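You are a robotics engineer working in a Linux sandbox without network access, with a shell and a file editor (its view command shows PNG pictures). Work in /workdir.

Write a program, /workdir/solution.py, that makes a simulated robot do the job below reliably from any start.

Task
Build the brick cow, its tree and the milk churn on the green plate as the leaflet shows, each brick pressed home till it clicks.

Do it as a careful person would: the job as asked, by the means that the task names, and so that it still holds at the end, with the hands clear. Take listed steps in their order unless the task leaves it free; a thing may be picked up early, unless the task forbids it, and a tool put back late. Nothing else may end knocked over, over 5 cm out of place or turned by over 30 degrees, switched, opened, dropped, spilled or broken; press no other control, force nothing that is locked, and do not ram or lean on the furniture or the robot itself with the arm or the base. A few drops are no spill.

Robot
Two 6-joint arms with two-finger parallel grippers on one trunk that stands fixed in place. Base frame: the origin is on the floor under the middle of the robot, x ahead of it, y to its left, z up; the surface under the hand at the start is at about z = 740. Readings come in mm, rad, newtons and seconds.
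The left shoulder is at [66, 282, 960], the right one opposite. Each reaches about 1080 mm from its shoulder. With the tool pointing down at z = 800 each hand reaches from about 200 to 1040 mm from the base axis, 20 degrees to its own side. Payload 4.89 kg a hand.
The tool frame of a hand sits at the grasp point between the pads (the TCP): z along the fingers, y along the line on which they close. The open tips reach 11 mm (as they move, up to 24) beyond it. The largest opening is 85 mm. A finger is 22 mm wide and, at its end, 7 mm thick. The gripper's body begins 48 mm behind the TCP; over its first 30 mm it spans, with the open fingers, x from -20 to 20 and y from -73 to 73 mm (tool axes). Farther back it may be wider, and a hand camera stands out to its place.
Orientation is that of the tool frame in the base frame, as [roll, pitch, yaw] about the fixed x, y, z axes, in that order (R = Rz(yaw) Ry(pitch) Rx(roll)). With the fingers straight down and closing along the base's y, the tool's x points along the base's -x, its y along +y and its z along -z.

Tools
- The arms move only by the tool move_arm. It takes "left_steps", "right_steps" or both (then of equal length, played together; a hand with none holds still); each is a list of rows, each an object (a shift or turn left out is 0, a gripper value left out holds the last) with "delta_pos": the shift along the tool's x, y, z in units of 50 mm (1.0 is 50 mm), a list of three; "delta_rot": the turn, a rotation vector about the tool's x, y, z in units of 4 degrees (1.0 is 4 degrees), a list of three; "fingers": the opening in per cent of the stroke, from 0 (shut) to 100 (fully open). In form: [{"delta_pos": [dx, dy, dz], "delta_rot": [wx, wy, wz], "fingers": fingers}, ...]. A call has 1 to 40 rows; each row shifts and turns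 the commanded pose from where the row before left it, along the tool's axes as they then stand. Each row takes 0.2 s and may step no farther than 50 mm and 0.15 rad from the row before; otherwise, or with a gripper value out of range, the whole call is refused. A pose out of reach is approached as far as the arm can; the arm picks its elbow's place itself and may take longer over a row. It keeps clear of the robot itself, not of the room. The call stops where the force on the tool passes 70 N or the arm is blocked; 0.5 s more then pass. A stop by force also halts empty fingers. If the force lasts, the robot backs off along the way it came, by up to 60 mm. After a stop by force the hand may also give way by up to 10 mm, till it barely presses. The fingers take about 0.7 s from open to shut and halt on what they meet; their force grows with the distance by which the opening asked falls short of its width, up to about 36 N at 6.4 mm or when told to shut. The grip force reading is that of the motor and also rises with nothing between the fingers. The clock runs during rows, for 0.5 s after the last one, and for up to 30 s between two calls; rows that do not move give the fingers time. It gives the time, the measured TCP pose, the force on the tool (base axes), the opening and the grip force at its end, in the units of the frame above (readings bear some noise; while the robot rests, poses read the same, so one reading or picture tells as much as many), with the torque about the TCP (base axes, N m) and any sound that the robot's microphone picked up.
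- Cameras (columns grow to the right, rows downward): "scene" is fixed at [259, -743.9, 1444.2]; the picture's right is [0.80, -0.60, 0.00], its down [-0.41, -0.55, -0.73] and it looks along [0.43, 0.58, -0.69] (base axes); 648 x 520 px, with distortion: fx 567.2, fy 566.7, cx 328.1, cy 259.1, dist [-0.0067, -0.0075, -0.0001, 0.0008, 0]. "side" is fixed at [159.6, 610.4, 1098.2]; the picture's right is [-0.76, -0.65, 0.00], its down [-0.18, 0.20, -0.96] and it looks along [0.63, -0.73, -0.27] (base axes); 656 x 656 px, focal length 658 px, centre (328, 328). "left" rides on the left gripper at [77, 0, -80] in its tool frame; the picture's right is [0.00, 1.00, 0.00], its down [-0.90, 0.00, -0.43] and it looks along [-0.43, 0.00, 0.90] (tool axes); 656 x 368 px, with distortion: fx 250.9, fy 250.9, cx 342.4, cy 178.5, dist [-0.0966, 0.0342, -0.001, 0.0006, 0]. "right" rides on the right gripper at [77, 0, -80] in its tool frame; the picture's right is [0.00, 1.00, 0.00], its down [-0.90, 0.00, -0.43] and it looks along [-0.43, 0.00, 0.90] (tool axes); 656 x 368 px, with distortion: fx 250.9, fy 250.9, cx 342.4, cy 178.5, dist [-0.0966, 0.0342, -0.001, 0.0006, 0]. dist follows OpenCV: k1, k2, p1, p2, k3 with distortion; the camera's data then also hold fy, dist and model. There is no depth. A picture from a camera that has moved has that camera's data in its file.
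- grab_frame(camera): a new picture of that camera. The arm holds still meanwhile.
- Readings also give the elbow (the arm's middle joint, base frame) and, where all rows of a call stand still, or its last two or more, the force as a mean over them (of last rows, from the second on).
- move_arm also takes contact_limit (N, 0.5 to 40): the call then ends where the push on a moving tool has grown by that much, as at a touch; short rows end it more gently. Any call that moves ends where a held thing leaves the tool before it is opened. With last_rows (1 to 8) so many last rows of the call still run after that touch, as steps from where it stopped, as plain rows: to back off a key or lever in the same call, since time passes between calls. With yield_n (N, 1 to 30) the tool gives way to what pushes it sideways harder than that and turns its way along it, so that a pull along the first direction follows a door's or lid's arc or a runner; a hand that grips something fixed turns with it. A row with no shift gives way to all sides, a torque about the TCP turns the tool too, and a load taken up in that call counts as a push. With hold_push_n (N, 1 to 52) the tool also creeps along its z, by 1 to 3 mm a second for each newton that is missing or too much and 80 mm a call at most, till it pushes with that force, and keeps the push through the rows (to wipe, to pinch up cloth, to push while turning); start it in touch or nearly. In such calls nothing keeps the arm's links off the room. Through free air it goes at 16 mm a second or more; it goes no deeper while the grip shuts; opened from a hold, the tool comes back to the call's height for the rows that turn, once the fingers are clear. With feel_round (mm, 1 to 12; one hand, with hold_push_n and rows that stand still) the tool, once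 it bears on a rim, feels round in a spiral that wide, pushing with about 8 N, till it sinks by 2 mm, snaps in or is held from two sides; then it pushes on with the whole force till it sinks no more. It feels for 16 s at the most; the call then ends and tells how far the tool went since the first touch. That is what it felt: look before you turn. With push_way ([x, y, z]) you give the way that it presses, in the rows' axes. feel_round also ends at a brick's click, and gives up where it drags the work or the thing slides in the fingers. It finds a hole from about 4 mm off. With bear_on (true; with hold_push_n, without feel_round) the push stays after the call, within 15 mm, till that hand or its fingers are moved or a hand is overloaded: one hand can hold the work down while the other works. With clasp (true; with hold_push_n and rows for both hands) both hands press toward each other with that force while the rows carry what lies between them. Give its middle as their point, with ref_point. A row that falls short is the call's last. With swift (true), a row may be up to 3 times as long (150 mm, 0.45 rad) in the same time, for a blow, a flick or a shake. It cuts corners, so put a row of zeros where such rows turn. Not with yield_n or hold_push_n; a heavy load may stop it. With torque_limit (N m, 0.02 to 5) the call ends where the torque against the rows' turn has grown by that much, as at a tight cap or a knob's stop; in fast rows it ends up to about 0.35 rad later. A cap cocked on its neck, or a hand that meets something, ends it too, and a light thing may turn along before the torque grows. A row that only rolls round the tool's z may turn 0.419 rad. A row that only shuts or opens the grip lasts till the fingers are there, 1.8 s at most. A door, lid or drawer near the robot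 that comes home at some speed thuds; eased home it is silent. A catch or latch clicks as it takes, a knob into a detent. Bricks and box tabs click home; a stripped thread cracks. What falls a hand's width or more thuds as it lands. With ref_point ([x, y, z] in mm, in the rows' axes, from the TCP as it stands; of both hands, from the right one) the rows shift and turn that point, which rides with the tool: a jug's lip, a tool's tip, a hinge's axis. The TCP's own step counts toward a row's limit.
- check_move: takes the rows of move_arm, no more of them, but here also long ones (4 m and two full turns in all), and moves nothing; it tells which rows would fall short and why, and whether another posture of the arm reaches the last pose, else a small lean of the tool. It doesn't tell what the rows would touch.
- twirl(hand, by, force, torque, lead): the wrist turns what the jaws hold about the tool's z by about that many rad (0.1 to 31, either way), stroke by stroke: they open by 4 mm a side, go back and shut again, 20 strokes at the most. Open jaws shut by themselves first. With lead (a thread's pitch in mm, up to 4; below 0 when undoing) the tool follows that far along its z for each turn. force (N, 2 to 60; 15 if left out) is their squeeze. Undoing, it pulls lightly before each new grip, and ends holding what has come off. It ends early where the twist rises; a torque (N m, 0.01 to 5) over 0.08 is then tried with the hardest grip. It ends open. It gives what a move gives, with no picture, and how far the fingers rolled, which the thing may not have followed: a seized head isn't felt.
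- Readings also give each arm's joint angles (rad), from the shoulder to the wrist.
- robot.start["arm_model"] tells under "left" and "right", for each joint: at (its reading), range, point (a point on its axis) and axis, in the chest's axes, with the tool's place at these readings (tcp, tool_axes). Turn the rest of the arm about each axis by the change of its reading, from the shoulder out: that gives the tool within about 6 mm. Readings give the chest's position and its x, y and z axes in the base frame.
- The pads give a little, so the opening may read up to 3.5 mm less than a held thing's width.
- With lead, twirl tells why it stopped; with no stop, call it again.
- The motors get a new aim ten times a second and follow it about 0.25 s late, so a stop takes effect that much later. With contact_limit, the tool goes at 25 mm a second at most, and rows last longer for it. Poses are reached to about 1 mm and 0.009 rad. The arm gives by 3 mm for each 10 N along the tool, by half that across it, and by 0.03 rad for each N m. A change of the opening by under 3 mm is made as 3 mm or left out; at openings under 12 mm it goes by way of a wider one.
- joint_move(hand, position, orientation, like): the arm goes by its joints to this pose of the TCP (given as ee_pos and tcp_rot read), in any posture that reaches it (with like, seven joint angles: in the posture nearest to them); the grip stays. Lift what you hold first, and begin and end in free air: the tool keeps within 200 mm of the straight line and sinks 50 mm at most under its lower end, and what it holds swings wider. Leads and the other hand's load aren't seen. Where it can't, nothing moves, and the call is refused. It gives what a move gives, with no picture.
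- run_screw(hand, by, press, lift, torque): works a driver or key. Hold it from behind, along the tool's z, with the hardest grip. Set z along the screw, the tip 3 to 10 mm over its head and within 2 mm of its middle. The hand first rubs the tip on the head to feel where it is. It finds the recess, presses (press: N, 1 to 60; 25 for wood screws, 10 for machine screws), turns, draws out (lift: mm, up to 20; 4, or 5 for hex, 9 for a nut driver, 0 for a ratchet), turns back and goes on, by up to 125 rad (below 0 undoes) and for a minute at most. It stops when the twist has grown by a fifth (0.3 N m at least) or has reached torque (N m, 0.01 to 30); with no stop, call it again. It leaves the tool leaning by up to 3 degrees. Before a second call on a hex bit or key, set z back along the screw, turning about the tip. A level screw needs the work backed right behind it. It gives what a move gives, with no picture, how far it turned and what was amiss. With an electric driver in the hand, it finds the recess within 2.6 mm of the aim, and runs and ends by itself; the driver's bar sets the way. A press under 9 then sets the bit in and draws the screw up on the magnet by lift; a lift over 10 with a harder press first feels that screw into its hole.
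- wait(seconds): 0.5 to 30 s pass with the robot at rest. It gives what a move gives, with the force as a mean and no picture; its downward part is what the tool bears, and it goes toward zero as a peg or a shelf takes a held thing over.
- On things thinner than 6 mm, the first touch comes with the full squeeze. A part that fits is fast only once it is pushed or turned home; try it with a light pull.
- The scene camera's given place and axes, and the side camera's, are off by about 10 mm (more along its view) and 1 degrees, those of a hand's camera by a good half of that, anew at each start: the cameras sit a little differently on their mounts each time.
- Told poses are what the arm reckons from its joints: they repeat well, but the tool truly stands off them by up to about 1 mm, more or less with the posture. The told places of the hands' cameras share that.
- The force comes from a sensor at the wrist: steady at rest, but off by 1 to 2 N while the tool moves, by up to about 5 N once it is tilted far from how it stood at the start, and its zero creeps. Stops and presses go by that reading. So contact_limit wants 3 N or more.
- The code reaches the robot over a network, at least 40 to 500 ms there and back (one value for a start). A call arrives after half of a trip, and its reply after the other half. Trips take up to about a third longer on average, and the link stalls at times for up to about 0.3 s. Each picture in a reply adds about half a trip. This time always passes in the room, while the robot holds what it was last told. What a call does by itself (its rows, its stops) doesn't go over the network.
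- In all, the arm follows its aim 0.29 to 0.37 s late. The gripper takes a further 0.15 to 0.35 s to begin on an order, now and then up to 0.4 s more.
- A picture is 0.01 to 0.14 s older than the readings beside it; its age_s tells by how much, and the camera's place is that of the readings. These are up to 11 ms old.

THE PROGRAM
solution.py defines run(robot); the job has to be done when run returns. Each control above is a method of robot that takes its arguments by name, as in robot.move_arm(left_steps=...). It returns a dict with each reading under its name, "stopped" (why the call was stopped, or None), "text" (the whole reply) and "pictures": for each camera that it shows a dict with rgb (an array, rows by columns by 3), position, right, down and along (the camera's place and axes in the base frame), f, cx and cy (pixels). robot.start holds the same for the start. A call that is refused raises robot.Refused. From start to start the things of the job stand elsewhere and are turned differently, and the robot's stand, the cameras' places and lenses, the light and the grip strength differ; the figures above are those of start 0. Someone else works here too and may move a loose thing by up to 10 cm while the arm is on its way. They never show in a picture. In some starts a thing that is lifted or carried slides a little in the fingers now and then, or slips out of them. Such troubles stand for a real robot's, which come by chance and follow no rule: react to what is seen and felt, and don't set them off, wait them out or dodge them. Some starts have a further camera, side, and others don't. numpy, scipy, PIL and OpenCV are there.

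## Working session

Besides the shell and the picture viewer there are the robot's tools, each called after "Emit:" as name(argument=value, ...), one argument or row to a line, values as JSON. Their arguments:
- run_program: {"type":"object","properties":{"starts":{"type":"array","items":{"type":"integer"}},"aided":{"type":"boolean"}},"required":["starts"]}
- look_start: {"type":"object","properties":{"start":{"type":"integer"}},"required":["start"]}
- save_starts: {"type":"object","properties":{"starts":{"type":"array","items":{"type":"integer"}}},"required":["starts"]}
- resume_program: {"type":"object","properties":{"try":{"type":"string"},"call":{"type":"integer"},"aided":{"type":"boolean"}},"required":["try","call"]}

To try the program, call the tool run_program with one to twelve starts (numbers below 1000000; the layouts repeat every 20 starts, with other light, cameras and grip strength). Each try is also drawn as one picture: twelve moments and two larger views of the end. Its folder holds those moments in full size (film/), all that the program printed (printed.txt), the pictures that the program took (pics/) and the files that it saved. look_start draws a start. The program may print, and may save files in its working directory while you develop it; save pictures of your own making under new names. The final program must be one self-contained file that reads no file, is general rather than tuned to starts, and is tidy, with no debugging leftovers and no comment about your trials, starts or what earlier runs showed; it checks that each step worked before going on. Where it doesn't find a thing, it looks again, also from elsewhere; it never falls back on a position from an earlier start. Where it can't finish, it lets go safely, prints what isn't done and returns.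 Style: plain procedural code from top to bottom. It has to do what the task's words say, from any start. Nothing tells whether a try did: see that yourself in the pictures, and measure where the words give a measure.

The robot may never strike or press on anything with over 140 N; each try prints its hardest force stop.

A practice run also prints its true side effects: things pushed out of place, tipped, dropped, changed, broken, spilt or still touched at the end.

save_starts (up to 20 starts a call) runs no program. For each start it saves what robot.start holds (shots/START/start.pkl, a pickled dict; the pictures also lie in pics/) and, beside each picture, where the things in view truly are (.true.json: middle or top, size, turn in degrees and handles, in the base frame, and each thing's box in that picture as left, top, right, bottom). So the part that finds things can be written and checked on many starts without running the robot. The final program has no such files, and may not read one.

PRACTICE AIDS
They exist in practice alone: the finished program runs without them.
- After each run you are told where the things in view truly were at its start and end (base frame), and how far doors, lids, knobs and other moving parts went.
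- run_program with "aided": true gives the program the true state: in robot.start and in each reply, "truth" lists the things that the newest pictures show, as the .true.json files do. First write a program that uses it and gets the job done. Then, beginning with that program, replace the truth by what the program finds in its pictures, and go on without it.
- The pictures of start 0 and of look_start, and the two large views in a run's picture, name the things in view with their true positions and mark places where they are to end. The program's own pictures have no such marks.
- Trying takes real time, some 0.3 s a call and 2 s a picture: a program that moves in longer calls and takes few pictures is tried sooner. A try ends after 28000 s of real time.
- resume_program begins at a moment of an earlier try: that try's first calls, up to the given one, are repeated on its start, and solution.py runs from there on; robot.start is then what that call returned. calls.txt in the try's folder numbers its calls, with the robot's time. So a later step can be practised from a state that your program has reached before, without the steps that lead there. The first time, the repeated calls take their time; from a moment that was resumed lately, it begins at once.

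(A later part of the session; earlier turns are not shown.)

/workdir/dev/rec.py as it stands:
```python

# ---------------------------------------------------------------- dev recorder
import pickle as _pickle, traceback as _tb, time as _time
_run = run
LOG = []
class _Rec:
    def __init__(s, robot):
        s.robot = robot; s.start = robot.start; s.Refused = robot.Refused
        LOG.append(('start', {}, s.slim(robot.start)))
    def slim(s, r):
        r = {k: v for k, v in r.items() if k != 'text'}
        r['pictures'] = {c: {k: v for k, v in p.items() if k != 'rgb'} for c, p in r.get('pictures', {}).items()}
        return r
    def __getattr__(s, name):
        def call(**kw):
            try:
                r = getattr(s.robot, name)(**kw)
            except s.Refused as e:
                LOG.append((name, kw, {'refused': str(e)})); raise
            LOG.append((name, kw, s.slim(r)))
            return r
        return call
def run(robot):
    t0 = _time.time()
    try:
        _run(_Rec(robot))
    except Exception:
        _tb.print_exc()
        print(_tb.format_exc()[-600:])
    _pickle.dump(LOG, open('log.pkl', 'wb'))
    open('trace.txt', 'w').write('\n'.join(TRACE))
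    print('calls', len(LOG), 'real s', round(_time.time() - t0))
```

Emit:
run_program(
  starts=[3,5,7,9,12,14,18,20],
)

```text
start 3: the program ran to its end; ended at 105 s after 85 calls; force stops 0; side effects: none; picture: runs/010_start3/film.png
truly, at the start (base frame, mm): green base plate middle [762.0, -158.0, 745.0], turned -93.0 degrees; black two-by-two brick middle [646.0, -135.0, 752.0], turned -118.0 degrees; black two-by-two brick middle [642.0, -304.0, 752.0], turned 130.0 degrees; white two-by-two brick middle [878.0, -377.0, 752.0], turned 23.0 degrees; white two-by-two brick middle [816.0, 83.0, 752.0], turned -141.0 degrees; white two-by-six brick middle [871.0, 302.0, 752.0], turned -167.0 degrees; brown two-by-two brick middle [892.0, 137.0, 752.0], turned 177.0 degrees; white two-by-two brick middle [922.0, 47.0, 752.0], turned -25.0 degrees; brown two-by-three brick middle [635.0, 47.0, 752.0], turned 73.0 degrees; white two-by-four building plate middle [631.0, 157.0, 745.0], turned -54.0 degrees; red two-by-three brick middle [731.0, 14.0, 752.0], turned -2.0 degrees; white two-by-four brick middle [828.0, -577.0, 752.0], turned 51.0 degrees; brown two-by-four brick middle [734.0, 316.0, 752.0], turned 74.0 degrees; pink two-by-two sloped brick middle [625.0, -230.0, 752.0], turned 80.0 degrees; yellow round brick middle [891.0, -326.0, 752.0], turned -152.0 degrees; yellow round brick middle [731.0, -575.0, 752.0], turned 155.0 degrees
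truly, at the end (base frame, mm): green base plate middle [762.0, -158.0, 745.0], turned -93.0 degrees; black two-by-two brick middle [646.0, -135.0, 752.0], turned -118.0 degrees; black two-by-two brick middle [642.0, -304.0, 752.0], turned 130.0 degrees; white two-by-two brick middle [878.0, -377.0, 752.0], turned 23.0 degrees; white two-by-two brick middle [816.0, 83.0, 752.0], turned -141.0 degrees; white two-by-six brick middle [871.0, 302.0, 752.0], turned -167.0 degrees; brown two-by-two brick middle [892.0, 137.0, 752.0], turned 177.0 degrees; white two-by-two brick middle [922.0, 47.0, 752.0], turned -25.0 degrees; brown two-by-three brick middle [635.0, 47.0, 752.0], turned 73.0 degrees; white two-by-four building plate middle [631.0, 157.0, 745.0], turned -54.0 degrees; red two-by-three brick middle [731.0, 14.0, 752.0], turned -2.0 degrees; white two-by-four brick middle [828.0, -577.0, 752.0], turned 51.0 degrees; brown two-by-four brick middle [734.0, 316.0, 752.0], turned 74.0 degrees; pink two-by-two sloped brick middle [625.0, -230.0, 752.0], turned 80.0 degrees; yellow round brick middle [891.0, -326.0, 752.0], turned -152.0 degrees; yellow round brick middle [731.0, -575.0, 752.0], turned 155.0 degrees
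plate 757.27294921875 -163.04562377929688
calls 86 real s 45

start 5: the program ran to its end; ended at 113 s after 85 calls; force stops 0; side effects: none; picture: runs/010_start5/film.png
truly, at the start (base frame, mm): green base plate middle [845.0, -119.0, 745.0], turned -117.0 degrees; black two-by-two brick middle [707.0, -11.0, 752.0], turned 95.0 degrees; black two-by-two brick middle [820.0, -315.0, 752.0], turned 153.0 degrees; white two-by-two brick middle [757.0, -601.0, 752.0], turned -29.0 degrees; white two-by-two brick middle [672.0, 285.0, 752.0], turned -172.0 degrees; white two-by-six brick middle [960.0, 198.0, 752.0], turned -4.0 degrees; brown two-by-two brick middle [758.0, 78.0, 752.0], turned -80.0 degrees; white two-by-two brick middle [815.0, 126.0, 752.0], turned -14.0 degrees; brown two-by-three brick middle [817.0, 245.0, 752.0], turned 65.0 degrees; white two-by-four building plate middle [836.0, 378.0, 745.0], turned 107.0 degrees; red two-by-three brick middle [894.0, 92.0, 752.0], turned 53.0 degrees; white two-by-four brick middle [742.0, -305.0, 752.0], turned 5.0 degrees; brown two-by-four brick middle [646.0, 111.0, 752.0], turned -33.0 degrees; pink two-by-two sloped brick middle [888.0, -270.0, 752.0], turned -111.0 degrees; yellow round brick middle [674.0, -456.0, 752.0], turned -172.0 degrees; yellow round brick middle [723.0, -460.0, 752.0], turned -91.0 degrees
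truly, at the end (base frame, mm): green base plate middle [845.0, -119.0, 745.0], turned -117.0 degrees; black two-by-two brick middle [707.0, -11.0, 752.0], turned 95.0 degrees; black two-by-two brick middle [820.0, -315.0, 752.0], turned 153.0 degrees; white two-by-two brick middle [757.0, -601.0, 752.0], turned -29.0 degrees; white two-by-two brick middle [672.0, 285.0, 752.0], turned -172.0 degrees; white two-by-six brick middle [960.0, 198.0, 752.0], turned -4.0 degrees; brown two-by-two brick middle [758.0, 78.0, 752.0], turned -80.0 degrees; white two-by-two brick middle [815.0, 126.0, 752.0], turned -14.0 degrees; brown two-by-three brick middle [817.0, 245.0, 752.0], turned 65.0 degrees; white two-by-four building plate middle [836.0, 378.0, 745.0], turned 107.0 degrees; red two-by-three brick middle [894.0, 92.0, 752.0], turned 53.0 degrees; white two-by-four brick middle [742.0, -305.0, 752.0], turned 5.0 degrees; brown two-by-four brick middle [646.0, 111.0, 752.0], turned -33.0 degrees; pink two-by-two sloped brick middle [888.0, -270.0, 752.0], turned -111.0 degrees; yellow round brick middle [674.0, -456.0, 752.0], turned -172.0 degrees; yellow round brick middle [723.0, -460.0, 752.0], turned -91.0 degrees
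plate 845.251708984375 -118.50810241699219
calls 86 real s 46

start 7: the program ran to its end; ended at 126 s after 85 calls; force stops 0; side effects: none; picture: runs/010_start7/film.png
truly, at the start (base frame, mm): green base plate middle [665.0, -219.0, 745.0], turned -3.0 degrees; black two-by-two brick middle [463.0, 161.0, 752.0], turned 127.0 degrees; black two-by-two brick middle [488.0, -367.0, 752.0], turned 114.0 degrees; white two-by-two brick middle [507.0, -89.0, 752.0], turned 5.0 degrees; white two-by-two brick middle [661.0, 305.0, 752.0], turned 28.0 degrees; white two-by-six brick middle [530.0, 105.0, 752.0], turned 72.0 degrees; brown two-by-two brick middle [695.0, 7.0, 752.0], turned -15.0 degrees; white two-by-two brick middle [632.0, -4.0, 752.0], turned 49.0 degrees; brown two-by-three brick middle [498.0, 231.0, 752.0], turned 114.0 degrees; white two-by-four building plate middle [737.0, 208.0, 745.0], turned 19.0 degrees; red two-by-three brick middle [567.0, -44.0, 752.0], turned 99.0 degrees; white two-by-four brick middle [594.0, -391.0, 752.0], turned -102.0 degrees; brown two-by-four brick middle [577.0, 331.0, 752.0], turned 110.0 degrees; pink two-by-two sloped brick middle [572.0, -495.0, 752.0], turned 127.0 degrees; yellow round brick middle [478.0, -476.0, 752.0], turned 147.0 degrees; yellow round brick middle [485.0, -563.0, 752.0], turned -120.0 degrees
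truly, at the end (base frame, mm): green base plate middle [665.0, -219.0, 745.0], turned -3.0 degrees; black two-by-two brick middle [463.0, 161.0, 752.0], turned 127.0 degrees; black two-by-two brick middle [488.0, -367.0, 752.0], turned 114.0 degrees; white two-by-two brick middle [507.0, -89.0, 752.0], turned 5.0 degrees; white two-by-two brick middle [661.0, 305.0, 752.0], turned 28.0 degrees; white two-by-six brick middle [530.0, 105.0, 752.0], turned 72.0 degrees; brown two-by-two brick middle [695.0, 7.0, 752.0], turned -15.0 degrees; white two-by-two brick middle [632.0, -4.0, 752.0], turned 49.0 degrees; brown two-by-three brick middle [498.0, 231.0, 752.0], turned 114.0 degrees; white two-by-four building plate middle [737.0, 208.0, 745.0], turned 19.0 degrees; red two-by-three brick middle [567.0, -44.0, 752.0], turned 99.0 degrees; white two-by-four brick middle [594.0, -391.0, 752.0], turned -102.0 degrees; brown two-by-four brick middle [577.0, 331.0, 752.0], turned 110.0 degrees; pink two-by-two sloped brick middle [572.0, -495.0, 752.0], turned 127.0 degrees; yellow round brick middle [478.0, -476.0, 752.0], turned 147.0 degrees; yellow round brick middle [485.0, -563.0, 752.0], turned -120.0 degrees
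plate 666.9293823242188 -218.226806640625
calls 86 real s 47

start 9: the program ran to its end; ended at 137 s after 85 calls; force stops 0; side effects: none; picture: runs/010_start9/film.png
truly, at the start (base frame, mm): green base plate middle [600.0, -33.0, 745.0], turned -165.0 degrees; black two-by-two brick middle [658.0, 100.0, 752.0], turned -71.0 degrees; black two-by-two brick middle [758.0, -1.0, 752.0], turned -51.0 degrees; white two-by-two brick middle [562.0, -165.0, 752.0], turned -118.0 degrees; white two-by-two brick middle [820.0, 433.0, 752.0], turned -102.0 degrees; white two-by-six brick middle [835.0, -72.0, 752.0], turned 178.0 degrees; brown two-by-two brick middle [628.0, 166.0, 752.0], turned -76.0 degrees; white two-by-two brick middle [550.0, 485.0, 752.0], turned 165.0 degrees; brown two-by-three brick middle [576.0, 101.0, 752.0], turned -169.0 degrees; white two-by-four building plate middle [881.0, 139.0, 745.0], turned -29.0 degrees; red two-by-three brick middle [754.0, 134.0, 752.0], turned 47.0 degrees; white two-by-four brick middle [582.0, -264.0, 752.0], turned 101.0 degrees; brown two-by-four brick middle [733.0, 401.0, 752.0], turned 17.0 degrees; pink two-by-two sloped brick middle [691.0, -287.0, 752.0], turned -69.0 degrees; yellow round brick middle [522.0, -221.0, 752.0], turned 38.0 degrees; yellow round brick middle [532.0, -277.0, 752.0], turned -78.0 degrees
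truly, at the end (base frame, mm): green base plate middle [600.0, -33.0, 745.0], turned -165.0 degrees; black two-by-two brick middle [658.0, 100.0, 752.0], turned -71.0 degrees; black two-by-two brick middle [758.0, -1.0, 752.0], turned -51.0 degrees; white two-by-two brick middle [562.0, -165.0, 752.0], turned -118.0 degrees; white two-by-two brick middle [820.0, 433.0, 752.0], turned -102.0 degrees; white two-by-six brick middle [835.0, -72.0, 752.0], turned 178.0 degrees; brown two-by-two brick middle [628.0, 166.0, 752.0], turned -76.0 degrees; white two-by-two brick middle [550.0, 485.0, 752.0], turned 165.0 degrees; brown two-by-three brick middle [576.0, 101.0, 752.0], turned -169.0 degrees; white two-by-four building plate middle [881.0, 139.0, 745.0], turned -29.0 degrees; red two-by-three brick middle [754.0, 134.0, 752.0], turned 47.0 degrees; white two-by-four brick middle [582.0, -264.0, 752.0], turned 101.0 degrees; brown two-by-four brick middle [733.0, 401.0, 752.0], turned 17.0 degrees; pink two-by-two sloped brick middle [691.0, -287.0, 752.0], turned -69.0 degrees; yellow round brick middle [522.0, -221.0, 752.0], turned 38.0 degrees; yellow round brick middle [532.0, -277.0, 752.0], turned -78.0 degrees
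plate 595.6259765625 -30.682708740234375
calls 86 real s 50

start 12: the program ran to its end; ended at 102 s after 85 calls; force stops 0; side effects: none; picture: runs/010_start12/film.png
truly, at the start (base frame, mm): green base plate middle [688.0, -80.0, 745.0], turned -89.0 degrees; black two-by-two brick middle [769.0, 397.0, 752.0], turned 104.0 degrees; black two-by-two brick middle [503.0, -387.0, 752.0], turned -20.0 degrees; white two-by-two brick middle [527.0, -20.0, 752.0], turned -143.0 degrees; white two-by-two brick middle [498.0, 266.0, 752.0], turned -115.0 degrees; white two-by-six brick middle [587.0, 309.0, 752.0], turned -135.0 degrees; brown two-by-two brick middle [565.0, 190.0, 752.0], turned 11.0 degrees; white two-by-two brick middle [751.0, 139.0, 752.0], turned 79.0 degrees; brown two-by-three brick middle [651.0, 172.0, 752.0], turned -46.0 degrees; white two-by-four building plate middle [553.0, 109.0, 745.0], turned 66.0 degrees; red two-by-three brick middle [682.0, 73.0, 752.0], turned -68.0 degrees; white two-by-four brick middle [612.0, -440.0, 752.0], turned 171.0 degrees; brown two-by-four brick middle [502.0, 450.0, 752.0], turned -85.0 degrees; pink two-by-two sloped brick middle [523.0, -309.0, 752.0], turned 172.0 degrees; yellow round brick middle [617.0, -260.0, 752.0], turned 50.0 degrees; yellow round brick middle [661.0, -253.0, 752.0], turned 142.0 degrees
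truly, at the end (base frame, mm): green base plate middle [688.0, -80.0, 745.0], turned -89.0 degrees; black two-by-two brick middle [769.0, 397.0, 752.0], turned 104.0 degrees; black two-by-two brick middle [503.0, -387.0, 752.0], turned -20.0 degrees; white two-by-two brick middle [527.0, -20.0, 752.0], turned -143.0 degrees; white two-by-two brick middle [498.0, 266.0, 752.0], turned -115.0 degrees; white two-by-six brick middle [587.0, 309.0, 752.0], turned -135.0 degrees; brown two-by-two brick middle [565.0, 190.0, 752.0], turned 11.0 degrees; white two-by-two brick middle [751.0, 139.0, 752.0], turned 79.0 degrees; brown two-by-three brick middle [651.0, 172.0, 752.0], turned -46.0 degrees; white two-by-four building plate middle [553.0, 109.0, 745.0], turned 66.0 degrees; red two-by-three brick middle [682.0, 73.0, 752.0], turned -68.0 degrees; white two-by-four brick middle [612.0, -440.0, 752.0], turned 171.0 degrees; brown two-by-four brick middle [502.0, 450.0, 752.0], turned -85.0 degrees; pink two-by-two sloped brick middle [523.0, -309.0, 752.0], turned 172.0 degrees; yellow round brick middle [617.0, -260.0, 752.0], turned 50.0 degrees; yellow round brick middle [661.0, -253.0, 752.0], turned 142.0 degrees
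plate 678.89501953125 -82.21192169189453
calls 86 real s 44

start 14: the program ran to its end; ended at 106 s after 85 calls; force stops 0; side effects: none; picture: runs/010_start14/film.png
truly, at the start (base frame, mm): green base plate middle [545.0, -100.0, 745.0], turned -174.0 degrees; black two-by-two brick middle [671.0, 230.0, 752.0], turned 113.0 degrees; black two-by-two brick middle [513.0, 75.0, 752.0], turned 76.0 degrees; white two-by-two brick middle [551.0, -319.0, 752.0], turned 172.0 degrees; white two-by-two brick middle [519.0, 372.0, 752.0], turned 96.0 degrees; white two-by-six brick middle [678.0, 81.0, 752.0], turned 14.0 degrees; brown two-by-two brick middle [570.0, 240.0, 752.0], turned 172.0 degrees; white two-by-two brick middle [482.0, 429.0, 752.0], turned -10.0 degrees; brown two-by-three brick middle [498.0, 231.0, 752.0], turned -162.0 degrees; white two-by-four building plate middle [426.0, 89.0, 745.0], turned 15.0 degrees; red two-by-three brick middle [585.0, 66.0, 752.0], turned -59.0 degrees; white two-by-four brick middle [457.0, -281.0, 752.0], turned -153.0 degrees; brown two-by-four brick middle [739.0, 218.0, 752.0], turned 78.0 degrees; pink two-by-two sloped brick middle [464.0, -487.0, 752.0], turned 105.0 degrees; yellow round brick middle [700.0, -305.0, 752.0], turned -95.0 degrees; yellow round brick middle [524.0, -496.0, 752.0], turned -155.0 degrees
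truly, at the end (base frame, mm): green base plate middle [545.0, -100.0, 745.0], turned -174.0 degrees; black two-by-two brick middle [671.0, 230.0, 752.0], turned 113.0 degrees; black two-by-two brick middle [513.0, 75.0, 752.0], turned 76.0 degrees; white two-by-two brick middle [551.0, -319.0, 752.0], turned 172.0 degrees; white two-by-two brick middle [519.0, 372.0, 752.0], turned 96.0 degrees; white two-by-six brick middle [678.0, 81.0, 752.0], turned 14.0 degrees; brown two-by-two brick middle [570.0, 240.0, 752.0], turned 172.0 degrees; white two-by-two brick middle [482.0, 429.0, 752.0], turned -10.0 degrees; brown two-by-three brick middle [498.0, 231.0, 752.0], turned -162.0 degrees; white two-by-four building plate middle [426.0, 89.0, 745.0], turned 15.0 degrees; red two-by-three brick middle [585.0, 66.0, 752.0], turned -59.0 degrees; white two-by-four brick middle [457.0, -281.0, 752.0], turned -153.0 degrees; brown two-by-four brick middle [739.0, 218.0, 752.0], turned 78.0 degrees; pink two-by-two sloped brick middle [464.0, -487.0, 752.0], turned 105.0 degrees; yellow round brick middle [700.0, -305.0, 752.0], turned -95.0 degrees; yellow round brick middle [524.0, -496.0, 752.0], turned -155.0 degrees
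plate 548.6817626953125 -98.6987533569336
calls 86 real s 43

start 18: the program ran to its end; ended at 114 s after 85 calls; force stops 0; side effects: none; picture: runs/010_start18/film.png
truly, at the start (base frame, mm): green base plate middle [709.0, -160.0, 745.0], turned -87.0 degrees; black two-by-two brick middle [594.0, 240.0, 752.0], turned 82.0 degrees; black two-by-two brick middle [906.0, -334.0, 752.0], turned 124.0 degrees; white two-by-two brick middle [721.0, -294.0, 752.0], turned -4.0 degrees; white two-by-two brick middle [612.0, 139.0, 752.0], turned 163.0 degrees; white two-by-six brick middle [790.0, 223.0, 752.0], turned 169.0 degrees; brown two-by-two brick middle [715.0, 140.0, 752.0], turned -38.0 degrees; white two-by-two brick middle [631.0, 8.0, 752.0], turned -17.0 degrees; brown two-by-three brick middle [908.0, -9.0, 752.0], turned -108.0 degrees; white two-by-four building plate middle [787.0, 43.0, 745.0], turned -156.0 degrees; red two-by-three brick middle [593.0, -75.0, 752.0], turned -119.0 degrees; white two-by-four brick middle [679.0, -460.0, 752.0], turned -47.0 degrees; brown two-by-four brick middle [684.0, 15.0, 752.0], turned -91.0 degrees; pink two-by-two sloped brick middle [644.0, -304.0, 752.0], turned -174.0 degrees; yellow round brick middle [616.0, -355.0, 752.0], turned 55.0 degrees; yellow round brick middle [715.0, -338.0, 752.0], turned -144.0 degrees
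truly, at the end (base frame, mm): green base plate middle [709.0, -160.0, 745.0], turned -87.0 degrees; black two-by-two brick middle [594.0, 240.0, 752.0], turned 82.0 degrees; black two-by-two brick middle [906.0, -334.0, 752.0], turned 124.0 degrees; white two-by-two brick middle [721.0, -294.0, 752.0], turned -4.0 degrees; white two-by-two brick middle [612.0, 139.0, 752.0], turned 163.0 degrees; white two-by-six brick middle [790.0, 223.0, 752.0], turned 169.0 degrees; brown two-by-two brick middle [715.0, 140.0, 752.0], turned -38.0 degrees; white two-by-two brick middle [631.0, 8.0, 752.0], turned -17.0 degrees; brown two-by-three brick middle [908.0, -9.0, 752.0], turned -108.0 degrees; white two-by-four building plate middle [787.0, 43.0, 745.0], turned -156.0 degrees; red two-by-three brick middle [593.0, -75.0, 752.0], turned -119.0 degrees; white two-by-four brick middle [679.0, -460.0, 752.0], turned -47.0 degrees; brown two-by-four brick middle [684.0, 15.0, 752.0], turned -91.0 degrees; pink two-by-two sloped brick middle [644.0, -304.0, 752.0], turned -174.0 degrees; yellow round brick middle [616.0, -355.0, 752.0], turned 55.0 degrees; yellow round brick middle [715.0, -338.0, 752.0], turned -144.0 degrees
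plate 706.7230834960938 -164.72177124023438
calls 86 real s 45

start 20: the program ran to its end; ended at 123 s after 85 calls; force stops 0; side effects: none; picture: runs/010_start20/film.png
truly, at the start (base frame, mm): green base plate middle [662.0, -116.0, 745.0], turned 34.0 degrees; black two-by-two brick middle [726.0, 323.0, 752.0], turned -10.0 degrees; black two-by-two brick middle [663.0, -407.0, 752.0], turned -46.0 degrees; white two-by-two brick middle [694.0, -486.0, 752.0], turned 137.0 degrees; white two-by-two brick middle [917.0, 185.0, 752.0], turned 135.0 degrees; white two-by-six brick middle [937.0, 48.0, 752.0], turned 92.0 degrees; brown two-by-two brick middle [727.0, 46.0, 752.0], turned 88.0 degrees; white two-by-two brick middle [590.0, 152.0, 752.0], turned -167.0 degrees; brown two-by-three brick middle [675.0, 220.0, 752.0], turned 168.0 degrees; white two-by-four building plate middle [803.0, 44.0, 745.0], turned -130.0 degrees; red two-by-three brick middle [637.0, 55.0, 752.0], turned 40.0 degrees; white two-by-four brick middle [661.0, -343.0, 752.0], turned -171.0 degrees; brown two-by-four brick middle [829.0, 183.0, 752.0], turned 179.0 degrees; pink two-by-two sloped brick middle [626.0, -562.0, 752.0], turned 172.0 degrees; yellow round brick middle [570.0, -513.0, 752.0], turned 98.0 degrees; yellow round brick middle [720.0, -266.0, 752.0], turned 82.0 degrees
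truly, at the end (base frame, mm): green base plate middle [662.0, -116.0, 745.0], turned 34.0 degrees; black two-by-two brick middle [726.0, 323.0, 752.0], turned -10.0 degrees; black two-by-two brick middle [663.0, -407.0, 752.0], turned -46.0 degrees; white two-by-two brick middle [694.0, -486.0, 752.0], turned 137.0 degrees; white two-by-two brick middle [917.0, 185.0, 752.0], turned 135.0 degrees; white two-by-six brick middle [937.0, 48.0, 752.0], turned 92.0 degrees; brown two-by-two brick middle [727.0, 46.0, 752.0], turned 88.0 degrees; white two-by-two brick middle [590.0, 152.0, 752.0], turned -167.0 degrees; brown two-by-three brick middle [675.0, 220.0, 752.0], turned 168.0 degrees; white two-by-four building plate middle [803.0, 44.0, 745.0], turned -130.0 degrees; red two-by-three brick middle [637.0, 55.0, 752.0], turned 40.0 degrees; white two-by-four brick middle [661.0, -343.0, 752.0], turned -171.0 degrees; brown two-by-four brick middle [829.0, 183.0, 752.0], turned 179.0 degrees; pink two-by-two sloped brick middle [626.0, -562.0, 752.0], turned 172.0 degrees; yellow round brick middle [570.0, -513.0, 752.0], turned 98.0 degrees; yellow round brick middle [720.0, -266.0, 752.0], turned 82.0 degrees
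plate 661.7706298828125 -117.36531066894531
calls 86 real s 49
```

```bash
cd /workdir
cat > dev/data.py <<'E'
import pickle,glob,json,numpy as np,cv2
RUNS={int(d.split('start')[1]):d for d in glob.glob('/workdir/runs/009_*')+glob.glob('/workdir/runs/010_*')}
def load(d):
    L=pickle.load(open(d+'/log.pkl','rb'));out=[]
    for i,(n,kw,r) in enumerate(L):
        if n=='grab_frame':
            h=kw['camera'];r['pictures'][h]['rgb']=cv2.imread(f'{d}/pics/{i:03d}_{h}.png')[...,::-1].copy();out.append((h,r))
    return out
def truth(k):
    T={}
    for f in glob.glob(f'/workdir/shots/{k%20}/pics/*.true.json'):
        for t in json.load(open(f))['things']: T[(t['name'],)+tuple(t['centre'])]=t
    return list(T.values())
E
python3 - <<'E'
import sys;sys.path.insert(0,'dev')
from data import *
ims=[]
for k,i in ((1,1),(2,11),(3,4),(5,18),(7,6),(9,16),(12,7),(14,17),(18,2),(20,4),(20,17),(5,19)):
    v=load(RUNS[k]);h,r=v[i];ims.append(r['pictures'][h]['rgb'][...,::-1])
cv2.imwrite('pics/a.png',np.vstack([np.hstack(ims[i:i+3]) for i in range(0,12,3)]))
E
```

```text
[ WARN:0@0.013] global loadsave.cpp:275 findDecoder imread_('/workdir/runs/009_start1/pics/003_right.png'): can't open/read file: check file path/integrity
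Traceback (most recent call last):
  File "<stdin>", line 5, in <module>
  File "/workdir/dev/data.py", line 7, in load
    h=kw['camera'];r['pictures'][h]['rgb']=cv2.imread(f'{d}/pics/{i:03d}_{h}.png')[...,::-1].copy();out.append((h,r))
                                           ~~~~~~~~~~~~~~~~~~~~~~~~~~~~~~~~~~~~~~~^^^^^^^^^^
TypeError: 'NoneType' object is not subscriptable
```

View /workdir/pics/a.png

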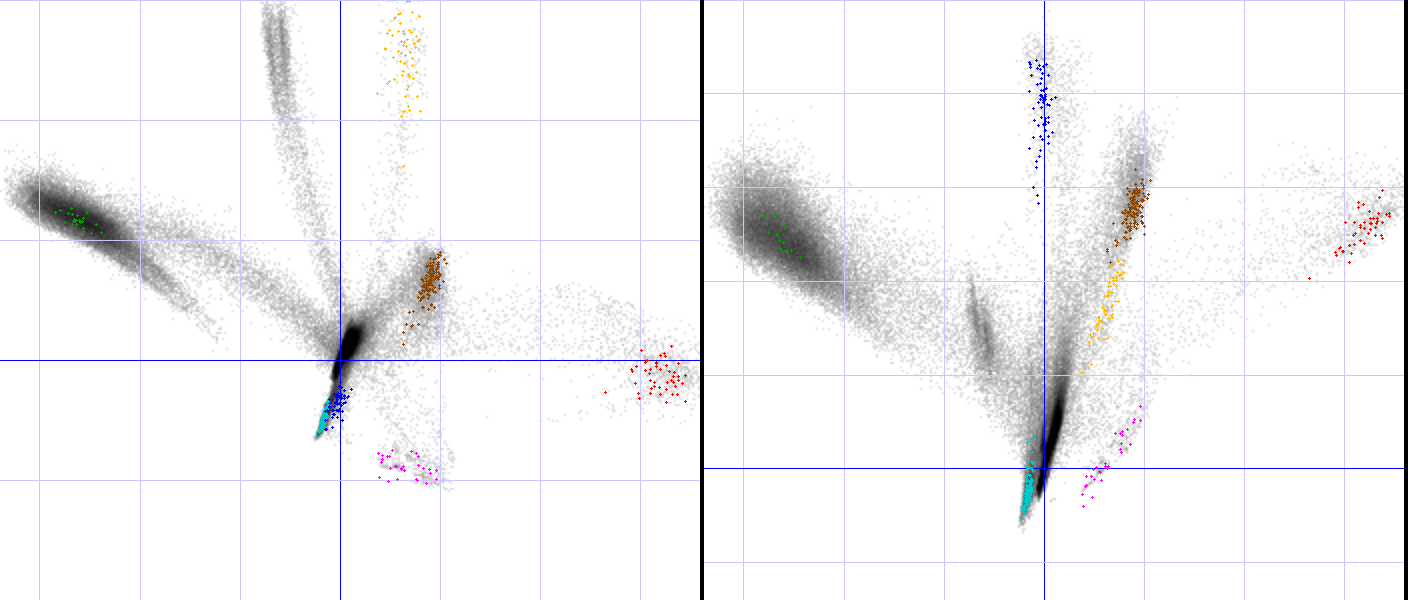

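```bash
cd /workdir && ls runs/009_start1/pics | head -20; head -8 runs/009_start1/calls.txt; ls runs/009_start1/pics | wc -l
```

```text
000_left.json
000_left.png
000_right.json
000_right.png
000_scene.json
000_scene.png
000_side.json
000_side.png
004_right.json
004_right.png
006_right.json
006_right.png
008_right.json
008_right.png
011_right.json
011_right.png
013_right.json
013_right.png
015_right.json
015_right.png
1 2.5 s move_arm
2 5.0 s move_arm
3 5.3 s grab_frame
4 7.0 s move_arm
5 7.1 s grab_frame
6 8.8 s move_arm
7 8.9 s grab_frame
8 10.6 s move_arm
86
```

```bash
cd /workdir && python3 - <<'E'
import re
s=open('dev/data.py').read()
s=s.replace("out=[]\n","out=[];F=[f for f in sorted(glob.glob(d+'/pics/*.png')) if '/000_' not in f]\n").replace("f'{d}/pics/{i:03d}_{h}.png'","F[len(out)]")
open('dev/data.py','w').write(s)
E
python3 - <<'E'
import sys;sys.path.insert(0,'dev')
from data import *
ims=[]
for k,i in ((1,1),(2,11),(3,4),(5,18),(7,6),(9,16),(12,7),(14,17),(18,2),(20,4),(20,17),(5,19)):
    v=load(RUNS[k]);h,r=v[i];ims.append(r['pictures'][h]['rgb'][...,::-1])
cv2.imwrite('pics/a.png',np.vstack([np.hstack(ims[i:i+3]) for i in range(0,12,3)]))
E
```

```text
(no output)
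```

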